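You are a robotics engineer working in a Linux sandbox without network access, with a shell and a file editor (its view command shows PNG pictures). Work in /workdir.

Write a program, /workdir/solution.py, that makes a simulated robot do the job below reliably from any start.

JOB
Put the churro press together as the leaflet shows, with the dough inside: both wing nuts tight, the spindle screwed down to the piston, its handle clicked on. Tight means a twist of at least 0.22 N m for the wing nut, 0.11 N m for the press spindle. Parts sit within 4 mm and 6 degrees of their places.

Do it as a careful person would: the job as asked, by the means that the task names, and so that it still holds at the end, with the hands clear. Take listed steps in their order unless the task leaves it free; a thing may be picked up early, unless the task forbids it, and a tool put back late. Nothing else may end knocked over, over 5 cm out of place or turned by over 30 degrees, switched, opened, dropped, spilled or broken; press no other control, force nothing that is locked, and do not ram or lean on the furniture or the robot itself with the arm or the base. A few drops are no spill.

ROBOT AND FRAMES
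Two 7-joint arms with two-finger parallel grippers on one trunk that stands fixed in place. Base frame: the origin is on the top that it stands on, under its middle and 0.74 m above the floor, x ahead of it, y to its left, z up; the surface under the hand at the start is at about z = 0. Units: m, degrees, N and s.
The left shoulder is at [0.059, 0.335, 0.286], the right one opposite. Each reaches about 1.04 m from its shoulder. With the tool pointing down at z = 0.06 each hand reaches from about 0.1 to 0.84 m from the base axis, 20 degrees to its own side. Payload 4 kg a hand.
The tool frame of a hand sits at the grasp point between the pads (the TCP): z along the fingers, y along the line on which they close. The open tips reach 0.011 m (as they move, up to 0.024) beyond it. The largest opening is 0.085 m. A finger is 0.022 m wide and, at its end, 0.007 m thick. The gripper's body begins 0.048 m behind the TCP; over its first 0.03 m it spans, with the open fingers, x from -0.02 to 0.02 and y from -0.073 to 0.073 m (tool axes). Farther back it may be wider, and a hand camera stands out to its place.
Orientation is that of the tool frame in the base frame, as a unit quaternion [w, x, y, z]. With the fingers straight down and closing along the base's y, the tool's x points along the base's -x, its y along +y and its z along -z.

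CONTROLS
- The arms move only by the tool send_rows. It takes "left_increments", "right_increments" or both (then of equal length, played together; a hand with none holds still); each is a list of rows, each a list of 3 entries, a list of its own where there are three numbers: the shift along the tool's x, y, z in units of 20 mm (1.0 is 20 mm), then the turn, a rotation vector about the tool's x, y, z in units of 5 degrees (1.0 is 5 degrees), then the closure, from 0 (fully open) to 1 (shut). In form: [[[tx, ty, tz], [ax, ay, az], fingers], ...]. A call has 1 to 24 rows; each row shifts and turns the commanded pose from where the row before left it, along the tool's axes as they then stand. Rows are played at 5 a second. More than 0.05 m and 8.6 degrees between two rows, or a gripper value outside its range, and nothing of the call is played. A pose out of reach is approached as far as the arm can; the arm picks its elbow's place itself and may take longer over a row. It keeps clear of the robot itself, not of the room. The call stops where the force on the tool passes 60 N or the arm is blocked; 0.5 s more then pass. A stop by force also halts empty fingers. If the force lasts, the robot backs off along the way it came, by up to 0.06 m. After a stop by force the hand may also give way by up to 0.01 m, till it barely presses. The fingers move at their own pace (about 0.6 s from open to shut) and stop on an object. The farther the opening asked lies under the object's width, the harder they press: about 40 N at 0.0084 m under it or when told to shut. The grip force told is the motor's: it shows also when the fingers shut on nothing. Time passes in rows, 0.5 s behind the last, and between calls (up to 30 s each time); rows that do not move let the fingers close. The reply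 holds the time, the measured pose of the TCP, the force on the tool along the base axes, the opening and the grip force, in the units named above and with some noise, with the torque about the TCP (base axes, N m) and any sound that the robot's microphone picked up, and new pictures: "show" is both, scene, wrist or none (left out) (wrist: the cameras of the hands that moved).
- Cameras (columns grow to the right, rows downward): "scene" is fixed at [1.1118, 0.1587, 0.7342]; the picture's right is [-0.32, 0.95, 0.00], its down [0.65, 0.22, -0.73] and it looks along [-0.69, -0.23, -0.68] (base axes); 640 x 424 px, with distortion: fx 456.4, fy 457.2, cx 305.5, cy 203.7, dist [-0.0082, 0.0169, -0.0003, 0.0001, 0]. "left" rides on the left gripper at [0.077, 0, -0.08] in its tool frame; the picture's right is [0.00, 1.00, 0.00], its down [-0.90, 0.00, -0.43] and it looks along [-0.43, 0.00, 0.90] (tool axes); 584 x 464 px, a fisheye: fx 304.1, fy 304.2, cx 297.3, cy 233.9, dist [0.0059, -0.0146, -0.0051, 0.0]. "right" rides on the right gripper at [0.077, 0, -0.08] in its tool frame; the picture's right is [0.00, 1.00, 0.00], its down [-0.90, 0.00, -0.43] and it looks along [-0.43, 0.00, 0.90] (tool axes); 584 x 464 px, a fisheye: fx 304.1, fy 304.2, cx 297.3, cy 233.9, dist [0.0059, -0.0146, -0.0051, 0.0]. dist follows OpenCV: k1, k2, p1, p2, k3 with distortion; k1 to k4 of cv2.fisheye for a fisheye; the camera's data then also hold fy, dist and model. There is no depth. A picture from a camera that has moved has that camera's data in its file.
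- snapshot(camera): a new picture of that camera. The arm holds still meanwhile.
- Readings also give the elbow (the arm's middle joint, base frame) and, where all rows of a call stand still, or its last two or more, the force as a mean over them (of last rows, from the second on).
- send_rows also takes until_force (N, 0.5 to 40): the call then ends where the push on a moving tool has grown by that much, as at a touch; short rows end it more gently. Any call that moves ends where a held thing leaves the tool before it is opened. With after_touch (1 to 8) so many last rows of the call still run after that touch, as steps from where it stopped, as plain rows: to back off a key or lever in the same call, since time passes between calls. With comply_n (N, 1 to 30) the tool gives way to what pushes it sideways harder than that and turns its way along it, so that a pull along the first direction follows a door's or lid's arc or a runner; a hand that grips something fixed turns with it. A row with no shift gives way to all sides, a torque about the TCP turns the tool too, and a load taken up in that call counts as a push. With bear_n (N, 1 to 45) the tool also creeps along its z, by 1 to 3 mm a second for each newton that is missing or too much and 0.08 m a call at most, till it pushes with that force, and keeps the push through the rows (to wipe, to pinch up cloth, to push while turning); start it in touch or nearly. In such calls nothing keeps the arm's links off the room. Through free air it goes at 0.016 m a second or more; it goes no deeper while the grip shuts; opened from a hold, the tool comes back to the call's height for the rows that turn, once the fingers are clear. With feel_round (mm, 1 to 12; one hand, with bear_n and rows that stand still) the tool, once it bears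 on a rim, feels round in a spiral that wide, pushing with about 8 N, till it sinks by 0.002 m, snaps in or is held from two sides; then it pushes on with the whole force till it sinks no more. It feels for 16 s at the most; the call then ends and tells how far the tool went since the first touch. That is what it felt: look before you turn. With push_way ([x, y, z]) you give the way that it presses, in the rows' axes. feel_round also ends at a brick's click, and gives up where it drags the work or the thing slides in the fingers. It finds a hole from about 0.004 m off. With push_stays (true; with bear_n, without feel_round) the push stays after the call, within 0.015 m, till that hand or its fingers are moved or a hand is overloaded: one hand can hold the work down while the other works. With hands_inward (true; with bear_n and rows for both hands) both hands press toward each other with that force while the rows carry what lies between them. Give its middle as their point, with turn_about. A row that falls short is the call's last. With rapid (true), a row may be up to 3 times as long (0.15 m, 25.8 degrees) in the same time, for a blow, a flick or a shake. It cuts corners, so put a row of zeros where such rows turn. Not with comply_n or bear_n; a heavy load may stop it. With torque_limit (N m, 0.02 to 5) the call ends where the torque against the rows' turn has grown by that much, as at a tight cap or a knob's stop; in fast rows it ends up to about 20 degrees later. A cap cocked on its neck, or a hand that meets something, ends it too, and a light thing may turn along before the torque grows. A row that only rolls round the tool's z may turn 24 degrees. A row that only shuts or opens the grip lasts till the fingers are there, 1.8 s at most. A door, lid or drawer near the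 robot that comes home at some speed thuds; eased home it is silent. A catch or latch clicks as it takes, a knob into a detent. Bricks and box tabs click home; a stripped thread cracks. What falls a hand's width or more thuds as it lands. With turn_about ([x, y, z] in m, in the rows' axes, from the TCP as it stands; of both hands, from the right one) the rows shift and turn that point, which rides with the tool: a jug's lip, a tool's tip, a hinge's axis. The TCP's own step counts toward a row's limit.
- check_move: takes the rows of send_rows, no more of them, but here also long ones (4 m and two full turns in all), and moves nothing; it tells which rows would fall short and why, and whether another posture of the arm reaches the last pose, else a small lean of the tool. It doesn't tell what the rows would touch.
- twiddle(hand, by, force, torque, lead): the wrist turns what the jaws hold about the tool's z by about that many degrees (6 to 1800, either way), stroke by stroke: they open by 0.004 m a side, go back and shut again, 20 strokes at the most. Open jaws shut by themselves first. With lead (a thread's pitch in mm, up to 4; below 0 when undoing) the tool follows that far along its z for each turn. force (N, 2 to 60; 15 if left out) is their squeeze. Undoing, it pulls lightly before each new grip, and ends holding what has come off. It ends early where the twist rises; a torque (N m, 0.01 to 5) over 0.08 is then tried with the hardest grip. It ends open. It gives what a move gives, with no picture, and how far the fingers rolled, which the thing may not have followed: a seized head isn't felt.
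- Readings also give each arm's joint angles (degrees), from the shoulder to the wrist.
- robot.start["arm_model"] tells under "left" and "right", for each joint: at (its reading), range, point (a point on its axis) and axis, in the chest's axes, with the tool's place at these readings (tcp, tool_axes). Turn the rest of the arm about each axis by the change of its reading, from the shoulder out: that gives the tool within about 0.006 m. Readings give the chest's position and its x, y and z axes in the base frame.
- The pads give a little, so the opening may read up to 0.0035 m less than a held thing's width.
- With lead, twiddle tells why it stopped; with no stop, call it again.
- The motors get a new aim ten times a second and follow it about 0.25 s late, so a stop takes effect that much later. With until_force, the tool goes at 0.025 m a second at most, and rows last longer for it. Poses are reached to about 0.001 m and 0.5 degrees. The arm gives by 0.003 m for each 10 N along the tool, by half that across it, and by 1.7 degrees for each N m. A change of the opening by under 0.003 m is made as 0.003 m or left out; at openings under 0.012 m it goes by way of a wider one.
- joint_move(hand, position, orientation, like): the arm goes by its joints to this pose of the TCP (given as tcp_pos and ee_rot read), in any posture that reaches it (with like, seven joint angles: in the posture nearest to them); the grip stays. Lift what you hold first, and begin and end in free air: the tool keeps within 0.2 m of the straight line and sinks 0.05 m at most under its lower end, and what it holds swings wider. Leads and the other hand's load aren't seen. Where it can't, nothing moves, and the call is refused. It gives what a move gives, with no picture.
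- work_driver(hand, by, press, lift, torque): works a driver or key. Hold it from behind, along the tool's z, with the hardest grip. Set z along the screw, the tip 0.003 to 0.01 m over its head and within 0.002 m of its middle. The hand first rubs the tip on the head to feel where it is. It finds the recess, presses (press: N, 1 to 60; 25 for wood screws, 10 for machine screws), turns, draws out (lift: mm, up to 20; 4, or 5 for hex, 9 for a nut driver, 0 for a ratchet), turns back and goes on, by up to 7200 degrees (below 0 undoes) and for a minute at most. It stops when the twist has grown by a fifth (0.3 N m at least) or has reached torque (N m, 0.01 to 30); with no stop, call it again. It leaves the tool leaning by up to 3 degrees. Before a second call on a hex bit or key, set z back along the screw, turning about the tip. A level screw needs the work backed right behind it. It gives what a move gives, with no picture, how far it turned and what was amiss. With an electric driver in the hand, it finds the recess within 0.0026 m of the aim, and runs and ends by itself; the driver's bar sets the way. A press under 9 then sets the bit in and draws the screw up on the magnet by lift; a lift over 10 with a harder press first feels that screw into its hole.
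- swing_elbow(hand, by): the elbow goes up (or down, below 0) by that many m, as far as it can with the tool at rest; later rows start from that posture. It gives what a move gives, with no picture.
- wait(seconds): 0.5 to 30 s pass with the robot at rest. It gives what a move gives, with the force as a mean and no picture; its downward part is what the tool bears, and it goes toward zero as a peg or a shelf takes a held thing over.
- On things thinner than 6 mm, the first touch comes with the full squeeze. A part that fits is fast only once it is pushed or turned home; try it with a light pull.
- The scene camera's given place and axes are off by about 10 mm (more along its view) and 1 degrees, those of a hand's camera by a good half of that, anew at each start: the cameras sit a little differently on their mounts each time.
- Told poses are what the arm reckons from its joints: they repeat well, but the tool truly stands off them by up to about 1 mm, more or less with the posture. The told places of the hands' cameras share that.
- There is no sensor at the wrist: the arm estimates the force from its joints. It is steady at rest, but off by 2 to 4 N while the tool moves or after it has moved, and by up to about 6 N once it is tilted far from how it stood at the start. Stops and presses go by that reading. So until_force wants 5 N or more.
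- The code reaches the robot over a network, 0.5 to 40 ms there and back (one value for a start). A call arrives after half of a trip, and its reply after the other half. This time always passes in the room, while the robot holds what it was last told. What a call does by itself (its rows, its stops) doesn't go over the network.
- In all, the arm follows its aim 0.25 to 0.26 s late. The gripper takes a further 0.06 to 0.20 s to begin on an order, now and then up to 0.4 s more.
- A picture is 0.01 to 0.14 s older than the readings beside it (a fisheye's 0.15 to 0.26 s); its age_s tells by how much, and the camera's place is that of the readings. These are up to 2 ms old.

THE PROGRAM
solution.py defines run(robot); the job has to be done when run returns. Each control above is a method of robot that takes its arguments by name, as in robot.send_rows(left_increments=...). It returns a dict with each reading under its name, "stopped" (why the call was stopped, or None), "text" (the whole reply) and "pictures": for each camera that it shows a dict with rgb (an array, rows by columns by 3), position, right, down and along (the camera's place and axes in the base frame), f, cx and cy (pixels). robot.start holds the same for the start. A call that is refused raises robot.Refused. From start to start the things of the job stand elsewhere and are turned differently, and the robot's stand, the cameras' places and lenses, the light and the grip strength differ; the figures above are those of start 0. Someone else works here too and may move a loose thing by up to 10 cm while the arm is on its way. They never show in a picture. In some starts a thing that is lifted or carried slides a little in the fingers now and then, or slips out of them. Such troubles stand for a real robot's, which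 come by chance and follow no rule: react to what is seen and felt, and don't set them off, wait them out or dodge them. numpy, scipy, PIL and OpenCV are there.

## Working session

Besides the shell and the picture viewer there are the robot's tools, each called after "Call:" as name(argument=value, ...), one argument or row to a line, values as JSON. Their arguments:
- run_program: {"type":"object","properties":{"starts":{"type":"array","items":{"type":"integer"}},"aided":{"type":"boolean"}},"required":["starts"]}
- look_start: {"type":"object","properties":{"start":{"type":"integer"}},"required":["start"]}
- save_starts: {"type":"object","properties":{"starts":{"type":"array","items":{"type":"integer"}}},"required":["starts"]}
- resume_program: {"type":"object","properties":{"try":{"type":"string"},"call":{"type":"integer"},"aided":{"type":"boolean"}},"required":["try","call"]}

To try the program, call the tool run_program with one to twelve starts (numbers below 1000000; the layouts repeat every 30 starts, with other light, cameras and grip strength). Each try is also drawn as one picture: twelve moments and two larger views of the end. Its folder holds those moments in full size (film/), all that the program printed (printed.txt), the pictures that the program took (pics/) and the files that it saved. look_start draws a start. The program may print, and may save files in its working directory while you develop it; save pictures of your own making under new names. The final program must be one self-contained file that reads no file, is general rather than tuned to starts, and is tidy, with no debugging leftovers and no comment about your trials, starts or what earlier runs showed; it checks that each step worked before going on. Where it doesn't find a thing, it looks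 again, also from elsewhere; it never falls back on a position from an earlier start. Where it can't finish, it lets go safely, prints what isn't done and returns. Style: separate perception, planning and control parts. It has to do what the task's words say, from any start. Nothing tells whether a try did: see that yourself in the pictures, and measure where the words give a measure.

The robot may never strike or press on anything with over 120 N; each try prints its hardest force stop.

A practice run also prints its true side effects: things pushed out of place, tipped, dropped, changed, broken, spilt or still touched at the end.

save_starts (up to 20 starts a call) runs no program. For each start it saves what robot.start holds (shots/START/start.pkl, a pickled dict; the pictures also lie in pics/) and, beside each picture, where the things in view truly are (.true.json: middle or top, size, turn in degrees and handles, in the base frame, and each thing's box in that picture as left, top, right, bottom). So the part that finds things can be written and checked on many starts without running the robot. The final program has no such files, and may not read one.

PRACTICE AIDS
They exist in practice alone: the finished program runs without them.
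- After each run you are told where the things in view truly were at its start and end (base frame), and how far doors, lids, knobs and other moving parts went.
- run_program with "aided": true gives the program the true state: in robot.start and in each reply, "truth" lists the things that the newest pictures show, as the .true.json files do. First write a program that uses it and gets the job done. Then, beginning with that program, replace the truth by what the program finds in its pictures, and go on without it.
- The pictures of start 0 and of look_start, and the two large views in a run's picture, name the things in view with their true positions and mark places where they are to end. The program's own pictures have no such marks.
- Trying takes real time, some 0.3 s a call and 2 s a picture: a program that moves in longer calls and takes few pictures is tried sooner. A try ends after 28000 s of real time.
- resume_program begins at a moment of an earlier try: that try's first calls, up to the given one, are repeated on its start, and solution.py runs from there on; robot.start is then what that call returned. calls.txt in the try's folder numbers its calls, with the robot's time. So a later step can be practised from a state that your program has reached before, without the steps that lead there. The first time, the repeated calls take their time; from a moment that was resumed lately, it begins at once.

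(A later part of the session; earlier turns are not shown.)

```bash
cd /workdir; ls; cat mk.sh; wc -l src/* dev/*.py; cat src/1_models.py
```

```text
__pycache__
dev
mk.sh
pics
runs
shots
solution.py
src
start0
tab.py
#!/bin/sh
cd /workdir; cat src/[1-5]_*.py > solution.py; [ "$1" = final ] || cat dev/hook.py >> solution.py; python -m py_compile solution.py && wc -l solution.py
   325 src/1_models.py
   383 src/2_perception.py
   135 src/3_planning.py
   141 src/4_control.py
   399 src/5_job.py
    20 dev/P.py
    72 dev/base.py
    17 dev/cam.py
    33 dev/col.py
    11 dev/crop.py
    10 dev/data.py
    20 dev/e1.py
    27 dev/e10.py
    16 dev/e11.py
    20 dev/e12.py
    21 dev/e13.py
     8 dev/e14.py
    35 dev/e15.py
    27 dev/e2.py
    37 dev/e3.py
    29 dev/e4.py
    23 dev/e5.py
    25 dev/e6.py
    14 dev/e7.py
    21 dev/e8.py
    24 dev/e9.py
   104 dev/fit0.py
    20 dev/geo.py
    62 dev/hook.py
    13 dev/lf.py
    10 dev/reach.py
    18 dev/show.py
    10 dev/t1.py
    19 dev/t2.py
    18 dev/t3.py
    23 dev/t4.py
    23 dev/t5.py
    18 dev/t6.py
    15 dev/t7.py
  2246 total
"""Puts the churro press together with two arms and their wrist cameras.

The file has five parts: the models of the things, perception, planning, arm control and the job itself.
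Poses are 4 x 4 matrices in the base frame; a thing's own frame has its origin in the middle of its foot.
"""
from dataclasses import dataclass
from functools import lru_cache
from itertools import product

import cv2
import numpy as np
from numpy.linalg import inv, norm
from scipy.ndimage import gaussian_filter1d
from scipy.spatial.transform import Rotation

MM = 0.001
SIDES = ("left", "right")


class Setback(Exception):
    """A step did not come off; it may be tried again."""


class Slipped(Setback):
    """The held part has left the fingers."""


class Stuck(Exception):
    """The job cannot go on."""


# ======================================================================================================
# Geometry and models
# ======================================================================================================

def frame(position=(0, 0, 0), rotation=np.eye(3)):
    pose = np.eye(4)
    pose[:3, :3], pose[:3, 3] = rotation, position
    return pose


def shift(x=0.0, y=0.0, z=0.0):
    return frame((x, y, z))


def turn(axis, degrees):
    return frame(rotation=Rotation.from_euler(axis, degrees, degrees=True).as_matrix())


def nudge(six):
    """The pose given by a shift and a rotation vector."""
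    return frame(six[:3], Rotation.from_rotvec(six[3:]).as_matrix())


def carry(pose, points):
    return np.asarray(points) @ pose[:3, :3].T + pose[:3, 3]


def raised(pose, by):
    return shift(z=by) @ pose


def at_height(pose, z):
    return raised(pose, z - pose[2, 3])


def wrap(degrees):
    return (degrees + 180.0) % 360.0 - 180.0


def heading(pose):
    return np.degrees(np.arctan2(pose[1, 0], pose[0, 0]))


def slant(pose):
    return np.degrees(np.arccos(np.clip(pose[2, 2], -1, 1)))


def apart(a, b):
    """Distance and angle in degrees between two poses."""
    return norm(a[:3, 3] - b[:3, 3]), np.degrees(Rotation.from_matrix(a[:3, :3].T @ b[:3, :3]).magnitude())


def upright(pose):
    return shift(*pose[:3, 3]) @ turn("z", heading(pose))


def circle(x, y, z, radius):
    """Points and tangents along a level circle."""
    angle = np.linspace(0, 2 * np.pi, int(np.clip(2800 * radius, 20, 64)), endpoint=False)
    c, s, zero = np.cos(angle), np.sin(angle), 0 * angle
    return np.stack([x + radius * c, y + radius * s, z + zero], 1), np.stack([-s, c, zero], 1)


def line(a, b):
    """Points and tangents along a straight edge, short of its ends."""
    a, way = np.array(a), np.subtract(b, a)
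    along = np.linspace(0.12, 0.88, int(np.clip(250 * norm(way), 3, 18)))
    return a + along[:, None] * way, np.tile(way / norm(way), (len(along), 1))


def slab(start, way, low, high):
    """The stretch of each ray that lies between two planes."""
    way = np.where(np.abs(way) < 1e-9, 1e-9, way)
    a, b = (low - start) / way, (high - start) / way
    return np.minimum(a, b), np.maximum(a, b)


class Round:
    """An upright cylinder or tube, given in mm.

    edges names the lines that show in a picture: t top, f foot, b the bore's mouth, s sides.
    """

    def __init__(self, radius, foot, top, edges="", colour=None, bore=0, x=0):
        self.radius, self.foot, self.top, self.bore, self.x = (MM * v for v in (radius, foot, top, bore, x))
        self.edges, self.colour = edges, colour

    def lines(self, letters, eye=None):
        rings = {"t": (self.top, self.radius), "f": (self.foot, self.radius), "b": (self.top, self.bore)}
        found = [circle(self.x, 0, *rings[letter]) for letter in letters if letter in rings]
        if "s" in letters and np.hypot(eye[0] - self.x, eye[1]) > 1.3 * self.radius:
            towards = np.arctan2(eye[1], eye[0] - self.x)
            spread = np.arccos(self.radius / np.hypot(eye[0] - self.x, eye[1]))
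            for angle in (towards - spread, towards + spread):
                x, y = self.x + self.radius * np.cos(angle), self.radius * np.sin(angle)
                found.append(line((x, y, self.foot), (x, y, self.top)))
        return found

    def face(self):
        return circle(self.x, 0, self.top, (self.radius + max(self.bore, 0.3 * self.radius)) / 2)[0][::2]

    def distance(self, points):
        return np.maximum(np.hypot(points[:, 0] - self.x, points[:, 1]) - self.radius,
                          np.maximum(self.foot - points[:, 2], points[:, 2] - self.top))

    def stops(self, start, way, grow):
        """Which of the rays from start to start + way pass through it."""
        flat, flat_way = start[:, :2] - (self.x, 0), way[:, :2]
        a, b = (flat_way ** 2).sum(1) + 1e-12, (flat * flat_way).sum(1)

        def inside(radius):
            half = np.sqrt(np.maximum(b * b - a * ((flat ** 2).sum(1) - radius ** 2), 0))
            return (-b - half) / a, (-b + half) / a

        low, high = slab(start[:, 2], way[:, 2], self.foot - grow, self.top + grow)
        enters, leaves = inside(self.radius + grow)
        enters, leaves = np.maximum(np.maximum(low, enters), 0), np.minimum(np.minimum(high, leaves), 1)
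        hit = enters < leaves
        if self.bore:
            opens, closes = inside(self.bore - grow)
            hit &= (enters < opens) | (leaves > closes)
        return hit


class Block:
    """A box between the given limits in mm; edges as for Round."""

    def __init__(self, xs, ys, zs, edges="", colour=None):
        self.low, self.high = MM * np.sort(np.array([xs, ys, zs], float)).T
        self.foot, self.top, self.edges, self.colour = self.low[2], self.high[2], edges, colour

    def lines(self, letters, eye=None):
        (x0, y0, _), (x1, y1, _) = self.low, self.high
        corners = [(x0, y0), (x1, y0), (x1, y1), (x0, y1)]
        return [line((*corners[i - 1], z), (*corners[i], z))
                for letter, z in (("t", self.top), ("f", self.foot)) if letter in letters for i in range(4)]

    def face(self):
        middle, size = (self.low + self.high) / 2, self.high - self.low
        xs, ys = (middle[i] + size[i] * np.linspace(-0.38, 0.38, count) if count > 1 else middle[i:i + 1]
                  for i, count in enumerate(np.clip(size[:2] / (6, 14) / MM, (4, 1), 7).astype(int)))
        return np.array([(x, y, self.top) for x in xs for y in ys])

    def distance(self, points):
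        return np.maximum(self.low - points, points - self.high).max(1)

    def stops(self, start, way, grow):
        enters, leaves = slab(start, way, self.low - grow, self.high + grow)
        return np.maximum(enters.max(1), 0) < np.minimum(leaves.min(1), 1)


@dataclass(frozen=True, eq=False)
class Model:
    """What a thing looks like. A round one has no heading; the others look alike after half a turn."""
    shapes: tuple
    is_round: bool = False

    @property
    def height(self):
        return max(shape.top for shape in self.shapes)


@dataclass(eq=False)
class Thing:
    model: Model
    pose: np.ndarray
    worth: float = 0.0    # how well it fitted the picture it was last seen in, from 0 to 1

    @property
    def place(self):
        return self.pose[:3, 3]


def moved(things, by):
    return [Thing(thing.model, by @ thing.pose) for thing in things]


def facing(thing, yaw):
    """The thing's pose, given the heading nearest to yaw among those at which it looks the same."""
    by = wrap(yaw - heading(thing.pose))
    return thing.pose @ turn("z", by if thing.model.is_round else 180 * (abs(by) > 90))


@lru_cache(maxsize=64)
def surface(model):
    """Points spread over the tops and sides of a model."""
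    points = []
    for shape in model.shapes:
        rim = np.vstack([found for found, _ in shape.lines("t")])[::2]
        points += [shape.face(), *(rim - (0, 0, down) for down in np.arange(0, shape.top - shape.foot, 0.012))]
    return np.vstack(points)


def surfaces(things):
    return np.vstack([carry(thing.pose, surface(thing.model)) for thing in things])


def clearance(things, points):
    """The least distance from these things to these points, below zero where one is inside."""
    least = 0.1
    for thing in things:
        near = carry(inv(thing.pose), points[norm(points[:, :2] - thing.place[:2], axis=1) < 0.2])
        if len(near):
            least = min(least, *(shape.distance(near).min() for shape in thing.model.shapes))
    return least


STUD = 55
STAND = Model((
    Block((-85, 85), (-70, 70), (0, 11.6), "tf", "red"),
    Round(34.3, 53, 73.4, "tb", bore=30.2), Round(31, 53, 62.5, "b", bore=17),
    *(shape for x in (-STUD, STUD) for shape in (
        Round(11, 48, 66, x=x), Block((0.6 * x, x), (-7, 7), (53, 63)),
        Round(7.2, 12, 66, x=x), Round(7.2, 66, 176.8, "ts", x=x), Round(3.9, 177, 203.5, "ts", x=x)))))
NOZZLE = Model((
    Round(27.6, 0, 2.5, "t", "brass", bore=23), Round(23.1, 4, 17.6, "ts", bore=17.8),
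    Round(21.5, 17, 20, "b", "brass", bore=17.8), Round(18, 0, 4.9, "b", "brass", bore=12)), True)
BARREL = Model((Round(27.3, 0, 87, "tbs", bore=23.9),), True)
DOUGH = Model((Round(21.8, 1.8, 43, "tf"), Round(22.3, 4, 41, "s"), Round(19, 41, 45, "", "cream")), True)
PISTON = Model((Round(23.2, 0.5, 11.5, "tf", "pale", bore=9), Round(8.9, 11.5, 46.4, "ts", "pale")), True)
CROSSBAR = Model((
    Block((-69.8, 69.8), (-14.9, 14.9), (0, 13.2), "tf"), Round(11, 0, 14.2, "tb", "brass", bore=6.4),
    *(shape for x in (-1, 1) for shape in (
        Round(4.6, 13, 13.8, "t", x=x * STUD), Block((15 * x, 48 * x), (-14, 14), (12, 13.5), "", "pale")))))
NUT = Model((
    Round(8.4, 0, 11, "tfbs", "brass", bore=4.4),
    *(Block((9 * x, 19 * x), (-2.2, 2.2), (5, 18), "t", "brass") for x in (-1, 1))))
SPINDLE = Model((
    Round(5.8, 22, 46, "s"), Round(14.7, 46.6, 58.4, "tfs", "busy", bore=5), Round(4.7, 59, 70.5, "ts")), True)
HANDLE = Model((
    Round(11.9, 0, 17.8, "tf", "black"),
    *(Block((12 * x, 54 * x), (-7.3, 7.3), (2.6, 15.1), "tf", "black") for x in (-1, 1))))

TRAY_FLOOR = 4 * MM
FULL_GAP = 85.5 * MM
DOWN = frame(rotation=np.diag([-1.0, 1.0, -1.0]))


def tip_reach(gap):
    """How far the finger tips stand out beyond the TCP: they swing on arcs."""
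    return -0.033 + np.sqrt(0.0575 ** 2 - (gap / 2 - 0.0055) ** 2)


def jaws(gap):
    """The front of the hand, which shows in its own camera, in the tool frame."""
    half, tip = gap / 2 / MM, tip_reach(gap) / MM
    fingers = (shape for y in (-1, 1) for shape in (
        Block((-11, 11), (y * half, y * (half + 8)), (tip - 12, tip)),
        Block((-12, 12), (y * half, y * (half + 20)), (tip - 42, tip - 12)),
        Block((-20, 20), (y * (half + 1), y * 75), (-100, tip - 42))))
    return Model((*fingers, Block((-20, 20), (-45, 45), (-100, -48)), Round(37.5, -140, -72)))


@lru_cache(maxsize=64)
def gripper(gap):
    """The whole hand with its camera and wrist, in the tool frame."""
    return Model((*jaws(gap).shapes, Block((-56, -30), (-20, 20), (-118, -82)), Block((35, 98), (-16, 16), (-139, -84)),
                  Block((35, 70), (-45, 45), (-162, -139)), Round(47, -360, -140)))


@dataclass(frozen=True)
class Part:
    """How a part is held and where it goes. Lengths in mm; heights on the stand are those of the part's foot."""
    name: str
    model: Model
    width: float          # across the place where it is gripped
    tips: float           # height of the finger tips over its foot
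    guide: str            # the thing that centres it
    entry: float          # height at which it meets its guide
    release: float        # height at which it is let go
    seat: float           # height at which it ends
    x: float = 0          # offset along the line of the posts
    squeeze: float = 0    # opening that holds it; 0 is the full grip
    spread: float = 24    # extra opening for the approach
    pitch: float = 0      # of its thread
    on_dough: bool = False

    @property
    def ways_round(self):
        """The headings on the stand at which it may be put in."""
        return range(0, 360, 15 if self.model.is_round or self.pitch else 180)


PARTS = (
    Part("nozzle", NOZZLE, 45.7, 12, "stand", 73.4, 63, 63),
    Part("barrel", BARREL, 54.8, 63, "nozzle", 83, 67, 67, spread=22),
    Part("dough", DOUGH, 44.4, 31, "barrel", 155, 127, 83, squeeze=40.3, on_dough=True),
    Part("piston", PISTON, 17.7, 31, "barrel", 155, 130, 128, on_dough=True),
    Part("crossbar", CROSSBAR, 29.9, 2.5, "stand", 205, 178, 178),
    Part("first wing nut", NUT, 16.7, 2.5, "stand", 205, 199.5, 192, x=STUD, pitch=1.25),
    Part("second wing nut", NUT, 16.7, 2.5, "stand", 205, 199.5, 192, x=-STUD, pitch=1.25),
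    Part("spindle", SPINDLE, 29.6, 45, "crossbar", 192, 186.5, 176, pitch=1.75),
    Part("handle", HANDLE, 24, 2.5, "spindle", 248, 237, 236),
)
```

```bash
cd /workdir; cat src/2_perception.py
```

```text
# ======================================================================================================
# Perception
# ======================================================================================================

# Each colour is a range of brightness, of red over green and of yellow over blue (logarithms, the table is 0).
COLOURS = {
    "red": ((-3, 0.3), (0.3, 3), (-0.1, 1.2)),
    "brass": ((-2.5, 0.6), (0, 0.6), (0.38, 5)),
    "cream": ((-1.0, 0.7), (0, 0.2), (0.11, 0.45)),
    "pale": ((-0.75, 0.8), (-0.12, 0.05), (-0.17, -0.02)),
    "black": ((-4, -0.75), (-0.4, 0.15), (-0.4, 0.15)),
    "tray": ((-1.0, 0), (-0.3, -0.08), (-0.38, -0.14)),
}
GOOD_FIT = 0.55
FEWEST_POINTS = 18

# How far a fit may move a thing along and turn it about its own axes (m, radians).
ON_TABLE = np.array([0.006, 0.006, 0.0015, 0.004, 0.004, 0.15])
ON_PRESS = np.array([0.004, 0.004, 0.001, 0.004, 0.004, 0.05])
IN_HAND = np.array([0.002, 0.002, 0.0015, 0.004, 0.006, 0.02])
UNCALIBRATED = np.array([0.012, 0.012, 0.015, 0.04, 0.04, 0.1])
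LOOSELY = np.array([0.006, 0.006, 0.006, 0.08, 0.08, 0.2])
MOUNT = np.array([0.006, 0.006, 0.006, 0.012, 0.012, 0.012])


class Camera:
    """What is learnt about one camera: the colour of the table in its pictures and how it sits on its mount."""

    def __init__(self, picture):
        pixels = np.log(picture["rgb"][::4, ::4].reshape(-1, 3) + 1.0)
        light = pixels.mean(1)
        pixels = pixels[(light >= np.percentile(light, 75)) & (light <= np.percentile(light, 97))]
        warmth = pixels[:, 0] - pixels[:, 2]
        low, high = np.percentile(warmth, [45, 90])
        self.white = np.exp(np.median(pixels[(warmth >= low) & (warmth <= high)], 0))
        self.mount = np.eye(4)


class View:
    """One picture, with the hand that shows in it."""

    def __init__(self, picture, camera, hand=None):
        self.picture, self.camera, self.hand = picture, camera, hand
        self.told = frame(picture["position"], np.stack([picture[k] for k in ("right", "down", "along")], 1))
        self.image = ((picture["rgb"] + 1.0) / camera.white).astype(np.float32)

    @property
    def eye(self):
        return (self.told @ self.camera.mount)[:3, 3]

    def project(self, points, mount=None):
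        lens, k = self.picture, self.picture["dist"]
        pose = self.told @ (self.camera.mount if mount is None else mount)
        x, y, z = np.moveaxis(carry(inv(pose), points), -1, 0)
        if lens["model"] == "fisheye":
            radius = np.maximum(np.hypot(x, y), 1e-9)
            angle = np.arctan2(radius, z)
            scale = angle * np.polyval([*k[::-1], 1], angle ** 2) / radius
        else:
            z = np.maximum(z, 1e-3)
            scale = np.polyval([k[4], k[1], k[0], 1], np.minimum((x * x + y * y) / (z * z), 2)) / z
        return np.stack([lens["cx"] + lens["f"] * x * scale, lens["cy"] + lens["fy"] * y * scale], -1)

    def frames(self, pixels):
        size = np.array(self.image.shape[1::-1])
        return (np.abs(pixels - size / 2) < size / 2 - 6).all(-1) & (norm(pixels - size / 2, axis=-1) < 0.55 * size[0])

    def shows(self, points, others=()):
        """Which points lie in the picture with neither the hand nor another thing before them."""
        free = self.frames(self.project(points))
        for thing in [*others, self.hand] if self.hand else others:
            free &= ~hides(thing, points, self.eye, 0.7 * MM)
        return free

    def sample(self, pixels, image=None):
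        pixels = np.clip(pixels, -50, 2000).astype(np.float32)
        return cv2.remap(self.image if image is None else image, pixels[..., 0], pixels[..., 1], cv2.INTER_LINEAR,
                         borderMode=cv2.BORDER_REPLICATE)

    def top_view(self, grid, z):
        """The picture as it would look from straight above if everything in it lay at height z."""
        pixels = self.project(np.dstack([grid, np.full(grid.shape[:2], z)]))
        inside = self.frames(pixels)
        step = np.median(norm(np.diff(pixels, axis=0), axis=2)[inside[1:]]) if inside[1:].any() else 1
        return self.sample(pixels, cv2.GaussianBlur(self.image, (0, 0), max(0.5, 0.4 * step))), inside


def hides(thing, points, eye, grow):
    to_own = inv(thing.pose)
    start = carry(to_own, points)
    way = carry(to_own, eye) - start
    return np.any([shape.stops(start, way, grow) for shape in thing.model.shapes], 0)


def has_colour(image, colour):
    """1 where the image has that colour, else 0. "busy" is the restless look of knurled steel."""
    if colour == "busy":
        grey = image.mean(-1)
        mean, square = cv2.blur(grey, (5, 5)), cv2.blur(grey * grey, (5, 5))
        return ((square - mean * mean > (0.1 * mean) ** 2) & (image[..., 0] < 1.25 * image[..., 2])).astype(np.float32)
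    red, green, blue = np.moveaxis(np.log(np.maximum(image, 1e-3)), -1, 0)
    values = ((red + green + blue) / 3, red - green, (red + green) / 2 - blue)
    return np.all([(v > low) & (v < high) for v, (low, high) in zip(values, COLOURS[colour])], 0).astype(np.float32)


def square_grid(centre, radius, step):
    line_up = np.arange(-round(radius / step), round(radius / step) + 1) * step
    return np.stack(np.meshgrid(centre[0] + line_up, centre[1] + line_up, indexing="ij"), -1)


def edge_directions(image):
    """The direction of the edge at each pixel as cosine and sine of twice its angle, faded where it is weak."""
    along_x, along_y = (cv2.Sobel(np.sqrt(image), cv2.CV_32F, dx, dy) / 8 for dx, dy in ((0, 1), (1, 0)))
    xx, yy, xy = (along_x ** 2).sum(2), (along_y ** 2).sum(2), (along_x * along_y).sum(2)
    strength = xx + yy + 0.03 ** 2
    return (xx - yy) / strength, 2 * xy / strength


def propose(model, view, centre, radius, z, count):
    """The likeliest upright poses within a square, from the model's level edges and colours."""
    step = max(1.5 * MM, 0.012 * max(norm(shape.lines("t")[0][0][0, :2]) for shape in model.shapes) * 2.2)
    rim = int(0.115 / step)
    grid = square_grid(centre, radius + rim * step, step)
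    size = len(grid) - 2 * rim
    edges, paints = [], []
    for shape in model.shapes:
        lines = shape.lines([letter for letter in shape.edges if letter in "tb"])
        if lines or shape.colour:
            image, inside = view.top_view(grid, z + shape.top)
            cosine, sine = (channel * inside for channel in edge_directions(image))
            edges += [(cosine, sine, point, tangent) for points, tangents in lines
                      for point, tangent in zip(points[::2], tangents[::2])]
            if shape.colour:
                paint = has_colour(image, shape.colour) * inside
                paints += [(paint, point) for point in shape.face()]
    best, best_yaw = np.full((size, size), -np.inf), np.zeros((size, size))
    for yaw in [0] if model.is_round else range(0, 180, 4):
        spin = turn("z", yaw)[:2, :2]

        def window(channel, point):
            i, j = rim + np.rint(spin @ point[:2] / step).astype(int)
            return channel[i:i + size, j:j + size]

        score = np.zeros((size, size), np.float32)
        for cosine, sine, point, tangent in edges:
            angle = 2 * (np.arctan2(tangent[1], tangent[0]) + np.radians(yaw))
            score -= window(cosine, point) * float(np.cos(angle) / len(edges))
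            score -= window(sine, point) * float(np.sin(angle) / len(edges))
        for paint, point in paints:
            score += window(paint, point) / len(paints)
        best_yaw[score > best] = yaw
        best = np.maximum(best, score)
    poses, near = [], int(0.012 / step)
    for _ in range(count):
        i, j = np.unravel_index(np.argmax(best), best.shape)
        poses.append(shift(*grid[rim + i, rim + j], z) @ turn("z", best_yaw[i, j]))
        best[max(0, i - near):i + near + 1, max(0, j - near):j + near + 1] = -np.inf
    return poses


@dataclass
class Trace:
    """Points of a model's outline and the edges of one picture that they are paired with."""
    view: View
    points: np.ndarray
    pixels: np.ndarray
    normals: np.ndarray
    weights: np.ndarray

    def misses(self, pose, mount=None):
        return ((self.view.project(carry(pose, self.points), mount) - self.pixels) * self.normals).sum(1)


def outline(thing, view, others):
    """The points of the thing's outline that the view shows, in its own frame, their pixels and normals there."""
    eye = carry(inv(thing.pose), view.eye)
    lines = [found for shape in thing.model.shapes for found in shape.lines(shape.edges, eye)]
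    points, tangents = (np.vstack(column) for column in zip(*lines))
    world = carry(thing.pose, points)
    seen = view.shows(world, others) & ~hides(thing, world, view.eye, -0.3 * MM)
    pixels = view.project(world[seen])
    along = view.project(carry(thing.pose, points + 1e-4 * tangents)[seen]) - pixels
    return points[seen], pixels, along[:, ::-1] * (-1, 1) / (norm(along, axis=1, keepdims=True) + 1e-12)


def edge_peaks(view, pixels, normals, span):
    """Steps across an outline and, for each of its points, how sure it is that an edge lies at each step."""
    steps = np.arange(-span - 2, span + 2.01, 0.25)
    across, along = pixels[:, None] + normals[:, None] * steps[:, None], normals[:, None, ::-1] * (1, -1)
    profile = sum(view.sample(across + k * along) for k in (-1, 0, 1)) / 3
    slope = 4 * norm(gaussian_filter1d(profile, 2.8, axis=1, order=1), axis=2)
    slope /= np.sqrt(gaussian_filter1d(profile.mean(2), 8, axis=1))
    peak = (slope >= np.roll(slope, 1, 1)) & (slope > np.roll(slope, -1, 1)) & (np.abs(steps) <= span)
    excess = np.maximum(slope - 0.02, 0)
    return steps, peak * excess / (excess + 0.04)


def trace(thing, view, others, span=2):
    """Pairs each visible point of the thing's outline with an edge within span pixels."""
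    points, pixels, normals = outline(thing, view, others)
    if len(points) == 0:
        return Trace(view, points, pixels, normals, np.zeros(0))
    steps, peaks = edge_peaks(view, pixels, normals, span)
    pick = np.argmax(peaks * np.exp(-0.85 * (steps / span) ** 2), 1)
    return Trace(view, points, pixels + normals * steps[pick, None], normals, peaks[np.arange(len(points)), pick])


def sweep(thing, view, others, slack):
    """Tries all shifts and headings within the slack and gives the one that puts most of the outline on edges."""
    points, pixels, normals = outline(thing, view, others)
    if len(points) == 0:
        return np.zeros(6)
    found = Trace(view, points, pixels, normals, None)
    rates = np.stack([found.misses(thing.pose @ nudge(1e-5 * unit)) / 1e-5 for unit in np.eye(6)])
    travel = np.sqrt((rates ** 2).mean(1)) * slack
    span = min(np.ceil(np.abs(rates.T * slack).sum(1).max()), 40)
    steps, peaks = edge_peaks(view, pixels, normals, span)
    best, rows = np.zeros(6), np.arange(len(points))
    counts = np.clip(np.rint(travel / 0.8), 0, (9, 9, 3, 0, 0, 3)).astype(int)
    reach = slack * (counts > 0)
    for _ in range(2):
        pace = reach / np.maximum(counts, 1)
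        blur = max(0.7, 0.5 * (pace * travel / np.maximum(slack, 1e-9)).max())
        merit = gaussian_filter1d(peaks, 4 * blur, axis=1) * 10 * blur
        tries = np.stack(np.meshgrid(*(np.arange(-n, n + 1) for n in counts)), -1).reshape(-1, 6) * pace + best
        index = np.clip(np.rint((tries @ rates - steps[0]) * 4), 0, len(steps) - 1).astype(int)
        score = np.minimum(merit, 1)[rows, index].mean(1) - 0.03 * ((tries / np.maximum(slack, 1e-9)) ** 2).sum(1)
        best, reach, counts = tries[np.argmax(score)], pace * 1.5, np.minimum(counts, 3)
    return best


def solve(misses, weights, slack, values, tolerance):
    """Robust least squares; slack tells how far each value is expected to stray from zero.

    Neighbouring edge points share their errors, so together they count only as a few dozen would.
    """
    for _ in range(3):
        miss = misses(values)
        slope = np.stack([(misses(values + 1e-5 * unit) - miss) / 1e-5 for unit in np.eye(len(values))], 1)
        trust = weights / (1 + (miss / tolerance) ** 2) * 400 / max(len(miss), 40)
        firmness = 1 / np.maximum(slack, 1e-6) ** 2
        values = values - np.linalg.solve(slope.T * trust @ slope + np.diag(firmness),
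                                          slope.T * trust @ miss + firmness * values)
    return values


def quality(thing, view, others):
    """From 0 to 1: how much of the outline lies on edges and how much of the faces has its colour."""
    found = trace(thing, view, others)
    if len(found.points) < FEWEST_POINTS:
        return 0.0
    on_edges = np.mean((np.abs(found.misses(thing.pose)) < 1.1) * np.minimum(1, 3 * found.weights))
    shares = []
    for shape in thing.model.shapes:
        if shape.colour in COLOURS:
            face = carry(thing.pose, shape.face())
            face = face[view.shows(face, others) & ~hides(thing, face, view.eye, -0.3 * MM)]
            if len(face):
                shares += list(has_colour(view.sample(view.project(face)[None]), shape.colour)[0])
    return on_edges * min(1, 0.2 + np.mean(shares)) if shares else on_edges


def fit(thing, view, others, slack):
    """The thing, moved so that its outline lies on the picture's edges."""
    slack = slack * [1, 1, 1, 1, 1, not thing.model.is_round]
    values = sweep(thing, view, others, slack)
    for _ in range(2):
        found = trace(Thing(thing.model, thing.pose @ nudge(values)), view, others)
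        if len(found.points) < FEWEST_POINTS:
            return Thing(thing.model, thing.pose)
        values = solve(lambda v: found.misses(thing.pose @ nudge(v)), found.weights, slack / 2, values, 0.6)
    moved = Thing(thing.model, thing.pose @ nudge(values))
    moved.worth = quality(moved, view, others)
    return moved


def share_shown(thing, view, others):
    """How much of the thing's top the view shows."""
    rims = [points for shape in thing.model.shapes if shape.edges for points, _ in shape.lines("t")]
    return view.shows(carry(thing.pose, np.vstack(rims)), others).mean()


def search(model, view, centre, radius, z, others):
    """Things of this model that stand upright at about height z near the centre."""
    fits = [fit(Thing(model, pose), view, others, ON_TABLE) for pose in propose(model, view, centre, radius, z, 3)]
    return [thing for thing in fits if thing.worth > GOOD_FIT and share_shown(thing, view, others) > 0.6]


def patches(views, colour, centre, radius):
    """Middles and areas of the patches of one colour on the table, the largest first."""
    step = 5 * MM
    grid = square_grid(centre, radius, step)
    votes, seen = 0, 0
    for view in views:
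        image, inside = view.top_view(grid, TRAY_FLOOR)
        if view.hand:
            inside &= ~hides(view.hand, np.insert(grid.reshape(-1, 2), 2, 0, 1), view.eye, 0).reshape(inside.shape)
        votes, seen = votes + has_colour(image, colour) * inside, seen + inside
    mask = cv2.morphologyEx((votes > 0.45 * seen).astype(np.uint8), cv2.MORPH_OPEN, np.ones((3, 3)))
    _, _, stats, middles = cv2.connectedComponentsWithStats(mask)
    found = [(grid[0, 0] + step * middle[::-1], area * step ** 2) for middle, area in zip(middles[1:], stats[1:, 4])]
    return sorted(found, key=lambda patch: -patch[1])


def calibrate(camera, sightings, bench):
    """Finds the camera's mount from pictures of the stand that were taken with the hand turned differently.

    Each sighting is a view and the stand as fitted to that view alone. Gives the stand and the worst quality.
    """
    guess = bench.stand.pose
    stands = [Thing(STAND, facing(stand, heading(guess))) for _, stand in sightings]
    views = [view for view, _ in sightings]
    slack, values = np.r_[0.02, 0.02, 0.0005, 0.002, 0.002, 0.1, MOUNT], np.zeros(12)
    traces = [trace(stand, view, bench.parts_on(stand)) for view, stand in zip(views, stands)]
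    for tolerance in (20, 3, 0.7, 0.5, 0.5):
        values = solve(lambda v: np.concatenate([t.misses(guess @ nudge(v[:6]), nudge(v[6:])) for t in traces]),
                       4 * np.concatenate([t.weights for t in traces]), slack, values, tolerance)
        stand, camera.mount = Thing(STAND, guess @ nudge(values[:6])), nudge(values[6:])
        if tolerance < 3:
            traces = [trace(stand, view, bench.parts_on(stand)) for view in views]
    return stand, min(quality(stand, view, bench.parts_on(stand)) for view in views)


class Bench:
    """What is known of the things on the table."""

    def __init__(self):
        self.stand = None
        self.trays = []
        self.loose = []
        self.fitted = {}

    def parts_on(self, stand):
        """The fitted parts as they would lie on this stand."""
        pose = facing(stand, heading(self.stand.pose))
        return [Thing(part.model, pose @ on_stand) for part, on_stand in self.fitted.items()]

    def press(self):
        """The stand and the parts on it, by name."""
        return {"stand": self.stand, **dict(zip((part.name for part in self.fitted), self.parts_on(self.stand)))}

    def things(self, without=None):
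        return [thing for thing in [*self.press().values(), *self.loose] if thing is not without]

    def seat(self, part, height):
        """Where the part's foot lies at this height (mm) on the stand, centred on what guides it."""
        guide = self.press()[part.guide].pose
        centre = self.stand.pose if part.guide == "stand" else shift(*guide[:2, 3] - self.stand.place[:2]) @ self.stand.pose
        return centre @ shift(part.x * MM, 0, height * MM)

    def see_stand(self, view, held=()):
        """Brings the stand's pose up to date. Tells whether the view showed it."""
        def fitted(pose):
            stand = Thing(STAND, at_height(upright(facing(Thing(STAND, pose), heading(self.stand.pose))), 0))
            return fit(stand, view, [*self.parts_on(stand), *held], ON_PRESS)

        stand = fitted(self.stand.pose)
        if stand.worth < 0.7:
            stand = max(stand, *map(fitted, propose(STAND, view, self.stand.place, 0.12, 0, 2)), key=lambda s: s.worth)
        if stand.worth > GOOD_FIT:
            self.stand = stand
        return stand.worth > GOOD_FIT

    def see_part(self, part, view, slack, held=()):
        """Fits a part that is on the stand."""
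        press = self.press()
        thing = press.pop(part.name)
        return fit(thing, view, [*press.values(), *held], slack)

    def survey(self, view, centre, radius):
        """Brings the loose parts near the centre up to date."""
        wanted = [part.model for part in PARTS if part not in self.fitted]
        press = list(self.press().values())
        unseen = [thing for thing in self.loose
                  if np.abs(thing.place[:2] - centre[:2]).max() > radius or share_shown(thing, view, press) < 0.8]
        found = [thing for model in dict.fromkeys(wanted) for thing in search(model, view, centre, radius, TRAY_FLOOR, press)]
        self.loose = []
        for thing in sorted(found + unseen, key=lambda t: 0.05 * (t in unseen) - t.worth):
            if thing.model in wanted and clearance([thing], surfaces(self.things())) > -1 * MM:
                wanted.remove(thing.model)
                self.loose.append(thing)
```

```bash
cd /workdir; cat src/3_planning.py src/4_control.py
```

```text
# ======================================================================================================
# Planning
# ======================================================================================================

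WRIST = 0.3095                    # from the TCP back to the wrist
NEAREST, FARTHEST = 0.26, 0.72    # from the shoulder to the wrist
MOST_ROLL = 140
LEANS = (0, 8, 16, 24, -8, -16)   # above 0 the camera rises over the part and the wrist draws away from it
OVER_LOOSE_PARTS = 0.115
OVER_EVERYTHING = 0.37
ROW_LENGTH, ROW_TURN = 0.04, 8.0


def yaw_of(tool):
    return np.degrees(np.arctan2(-tool[0, 1], tool[1, 1]))


def straight(start, goal, pace=ROW_LENGTH, spin=None, turn_pace=ROW_TURN):
    """Poses a row apart from start to goal; spin is the turn about the vertical, by default the shorter way."""
    spin = wrap(yaw_of(goal) - yaw_of(start)) if spin is None else spin
    rest = Rotation.from_matrix((inv(start) @ turn("z", -spin) @ goal)[:3, :3]).as_rotvec()
    way = goal[:3, 3] - start[:3, 3]
    count = int(max(1, np.ceil(norm(way) / pace - 1e-6), np.ceil((abs(spin) + np.degrees(norm(rest))) / turn_pace - 1e-6)))
    return [frame(start[:3, 3] + share * way, (turn("z", share * spin) @ start @ nudge([0, 0, 0, *share * rest]))[:3, :3])
            for share in np.arange(1, count + 1) / count]


class Reach:
    """Where one arm gets with its elbow up. Roll is the hand's turn away from the middle of its last joint."""

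    def __init__(self, shoulder):
        self.shoulder = shoulder

    def to_wrist(self, tool):
        return carry(tool, (0, 0, -WRIST)) - self.shoulder

    def bearing(self, tool):
        x, y, _ = self.to_wrist(tool)
        return np.degrees(np.arctan2(y, x))

    def roll(self, tool):
        return wrap(yaw_of(tool) - self.bearing(tool) - 180)

    def pointing_down(self, place, roll=0):
        return shift(*place) @ turn("z", self.bearing(shift(*place) @ DOWN) + 180 + roll) @ DOWN

    def strain(self, tool):
        """0 where the arm is at ease, infinite where it does not get."""
        stretch, roll = norm(self.to_wrist(tool)), abs(self.roll(tool))
        if not NEAREST <= stretch <= FARTHEST or roll > MOST_ROLL:
            return np.inf
        return (max(0, 0.30 - stretch, stretch - 0.67) / 0.025) ** 2 + (roll / MOST_ROLL) ** 4

    def within(self, tool):
        """The pose itself, or the nearest one at its height that is in reach."""
        way = self.to_wrist(tool)
        low, high = (np.sqrt(max(limit ** 2 - way[2] ** 2, 0.01)) for limit in (NEAREST - 0.005, FARTHEST + 0.005))
        return shift(*way[:2] * (np.clip(norm(way[:2]), low, high) / norm(way[:2]) - 1)) @ tool

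    def route(self, start, goal, carried, obstacles, lowest=0):
        """Up, across and down, as low as the obstacles allow. carried holds things in the tool frame."""
        spin = self.roll(goal) - self.roll(start) + wrap(self.bearing(goal) - self.bearing(start))
        if norm(goal[:2, 3] - start[:2, 3]) < 0.008 and apart(start, goal)[1] < 3:
            return [self.within(pose) for pose in straight(start, goal)]
        hangs = start[2, 3] - carry(start, surfaces(carried))[:, 2].min()
        z = max(start[2, 3], goal[2, 3], lowest, OVER_LOOSE_PARTS + hangs)
        while True:
            across = [self.within(pose) for pose in straight(at_height(start, z), at_height(goal, z), spin=spin)]
            if z > OVER_EVERYTHING or all(clearance(moved(carried, pose), obstacles) > 0.02 for pose in across):
                break
            z += 0.015
        up, down = straight(start, at_height(start, z)), straight(at_height(goal, z), goal)
        return [*map(self.within, up), *across, *map(self.within, down)]


def holding(part, lean):
    """The pose of the tool in the frame of the part that it holds."""
    tips = (part.tips + 11 * abs(np.sin(np.radians(lean)))) * MM
    return shift(z=tips) @ DOWN @ turn("y", lean) @ shift(z=-tip_reach(part.width * MM))


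def open_gap(part):
    return (part.width + part.spread) * MM


def crowding(part, tool, obstacles):
    """0 where the open hand has room at this pose, infinite where it would touch something."""
    room = clearance([Thing(gripper(open_gap(part)), tool)], obstacles)
    return np.inf if room < 3 * MM else (max(0, 0.016 - room) / 0.004) ** 2


@dataclass
class Plan:
    """One way of carrying a part to the stand: yaw is its heading as it is taken, way_round that on the stand."""
    cost: float
    side: str
    thing: Thing
    lean: float
    yaw: float
    way_round: float


def passing_height(part, bench):
    """The height (mm) at which the part's foot is clear of all that is on the stand."""
    return max(surfaces(bench.press().values())[:, 2].max() / MM, part.entry) + 15


def placings(part, bench, reach, hold):
    """The cost of each way round at which the part can be put on the stand with this hold, the cheapest first."""
    press, costs = surfaces(bench.press().values()), []
    for way_round in part.ways_round:
        high, low = (bench.seat(part, height) @ turn("z", way_round) @ hold
                     for height in (passing_height(part, bench), part.release))
        cost = max(reach.strain(high), reach.strain(low))
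        if cost < np.inf:
            costs.append((cost + crowding(part, low, press), way_round))
    return sorted(costs)


def plans(part, thing, bench, reaches):
    """The ways of carrying this thing to its place."""
    obstacles, found = surfaces(bench.things(without=thing)), []
    yaws = range(0, 360, 15) if part.model.is_round else heading(thing.pose) + np.array([0, 180])
    for (side, reach), lean in product(reaches.items(), LEANS):
        hold = holding(part, lean)
        place_cost, way_round = min(placings(part, bench, reach, hold), default=(np.inf, 0))
        for yaw in yaws if place_cost < np.inf else ():
            tool = facing(thing, yaw) @ hold
            cost = max(reach.strain(tool), reach.strain(raised(tool, 0.05)))
            if cost < np.inf:
                cost += crowding(part, tool, obstacles) + place_cost + (abs(lean) / 8) * (1 if lean > 0 else 1.6)
                found.append(Plan(cost, side, thing, lean, yaw, way_round))
    return [plan for plan in found if plan.cost < np.inf]


# ======================================================================================================
# Arm control
# ======================================================================================================

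class Link:
    """The line to the robot, with its newest readings and all that it has heard."""

    def __init__(self, robot):
        self.robot, self.readings, self.sounds = robot, robot.start, []

    def call(self, control, **arguments):
        try:
            reply = getattr(self.robot, control)(**arguments)
        except self.robot.Refused as refusal:
            raise Setback(f"{control} was refused: {refusal}") from None
        if "left_tcp_pos" in reply:
            self.readings = reply
        self.sounds += [line for line in reply["text"].splitlines() if line.startswith("heard")]
        return reply


class Arm:
    """One arm with its gripper and camera. aim is the pose it was last told, load what it holds, in the tool frame."""

    def __init__(self, link, side):
        self.link, self.side = link, side
        start = link.readings
        chest = frame(start["chest position"], np.transpose(start["chest axes"]))
        self.reach = Reach(carry(chest, start["arm_model"][side]["point"][1]))
        self.camera = Camera(start["pictures"][side])
        self.aim, self.gap, self.load = self.pose, FULL_GAP, None

    def reading(self, name):
        return self.link.readings[f"{self.side}_{name}"]

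    @property
    def pose(self):
        return frame(self.reading("tcp_pos"), Rotation.from_quat(np.roll(self.reading("ee_rot"), -1)).as_matrix())

    @property
    def held(self):
        """A list of what it holds, in the base frame."""
        return moved([self.load], self.pose) if self.load else []

    def view(self, picture):
        return View(picture, self.camera, Thing(jaws(self.reading("finger_gap")), self.pose))

    def look(self):
        return self.view(self.link.call("snapshot", camera=self.side)["pictures"][self.side])

    def rows(self, poses):
        closure = float(np.clip(1 - self.gap / FULL_GAP, 0, 1))
        steps = [inv(before) @ after for before, after in zip([self.aim, *poses], poses)]
        return {f"{self.side}_increments": [
            [(step[:3, 3] / 0.02).tolist(), (Rotation.from_matrix(step[:3, :3]).as_rotvec(degrees=True) / 5).tolist(), closure]
            for step in steps]}

    def play(self, poses, **options):
        """Sends the tool through these poses, one a row. Gives the reason if it was stopped."""
        for first in range(0, len(poses), 24):
            batch = poses[first:first + 24]
            stopped = self.link.call("send_rows", **self.rows(batch), **options)["stopped"]
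            if stopped:
                way = batch[-1][:3, 3] - self.aim[:3, 3]
                if "row's line" in stopped and norm(way) > 0:
                    self.aim = shift(*way * ((self.pose[:3, 3] - self.aim[:3, 3]) @ way) / (way @ way)) @ self.aim
                else:
                    self.aim = self.pose
                if self.load and "left the tool" in stopped:
                    raise Slipped("it slipped out of the fingers")
                return stopped
            self.aim = batch[-1]
        return None

    def rest(self, rows=2):
        self.play([self.aim] * rows)

    def follow(self, poses):
        """Moves through free air and comes to rest."""
        stopped = self.play([*poses, poses[-1], poses[-1]])
        if stopped:
            raise Setback(stopped)
        distance, angle = apart(self.pose, poses[-1])
        if distance > 4 * MM or angle > 3:
            self.aim = self.pose
            raise Setback(f"the {self.side} hand fell short by {distance / MM:.0f} mm and {angle:.0f} degrees")

    def travel(self, goal, obstacles, lowest=0):
        carried = [Thing(gripper(self.reading("finger_gap") if self.load else self.gap), np.eye(4))]
        self.follow(self.reach.route(self.aim, goal, carried + [self.load] * bool(self.load), obstacles, lowest))

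    def can_follow(self, goals):
        """Asks the robot whether it gets through these poses."""
        poses = [self.aim]
        for goal in goals:
            spin = self.reach.roll(goal) - self.reach.roll(poses[-1]) + wrap(self.reach.bearing(goal) - self.reach.bearing(poses[-1]))
            poses += straight(poses[-1], goal, 1.0, spin, 120)
        return "fall short" not in self.link.call("check_move", **self.rows(poses[1:]))["text"]

    def lower(self, goal, force):
        """Goes slowly to the goal. Tells whether it touched something before."""
        return bool(self.play([*straight(self.aim, goal, 4 * MM), goal], until_force=force))

    def press(self, force, rows, **options):
        """Pushes straight down with this force for some rows."""
        stopped = self.play([self.aim] * rows, bear_n=force, push_way=(-self.aim[2, :3]).tolist(), **options)
        if not stopped:
            self.aim = raised(self.pose, -max(0, self.reading("contact_force")[2]) / 1500)

    def go_by_joints(self, goal, like):
        orientation = np.roll(Rotation.from_matrix(goal[:3, :3]).as_quat(), 1)
        stopped = self.link.call("joint_move", hand=self.side, position=goal[:3, 3].tolist(),
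                                 orientation=orientation.tolist(), like=list(like))["stopped"]
        self.aim = self.pose if stopped else goal

    def rise(self, by):
        """Draws straight up out of contact, then tells the arm its pose anew, which is in doubt after a touch."""
        self.play([self.reach.within(pose) for pose in straight(self.aim, raised(self.aim, by), 0.015)])
        self.go_by_joints(self.pose, self.reading("joint angles"))

    def raise_elbow(self):
        self.link.call("swing_elbow", hand=self.side, by=0.2)

    def set_fingers(self, gap):
        """Opens or shuts the fingers and gives the opening they come to."""
        self.gap = gap
        for _ in range(3):
            if not self.play([self.aim]):
                break
        return self.reading("finger_gap")

    def let_go(self, gap):
        self.load = None
        self.set_fingers(gap)

    def twist(self):
        """The torque against a clockwise turn, read at rest."""
        self.rest(1)
        return self.reading("torque")[2]
```

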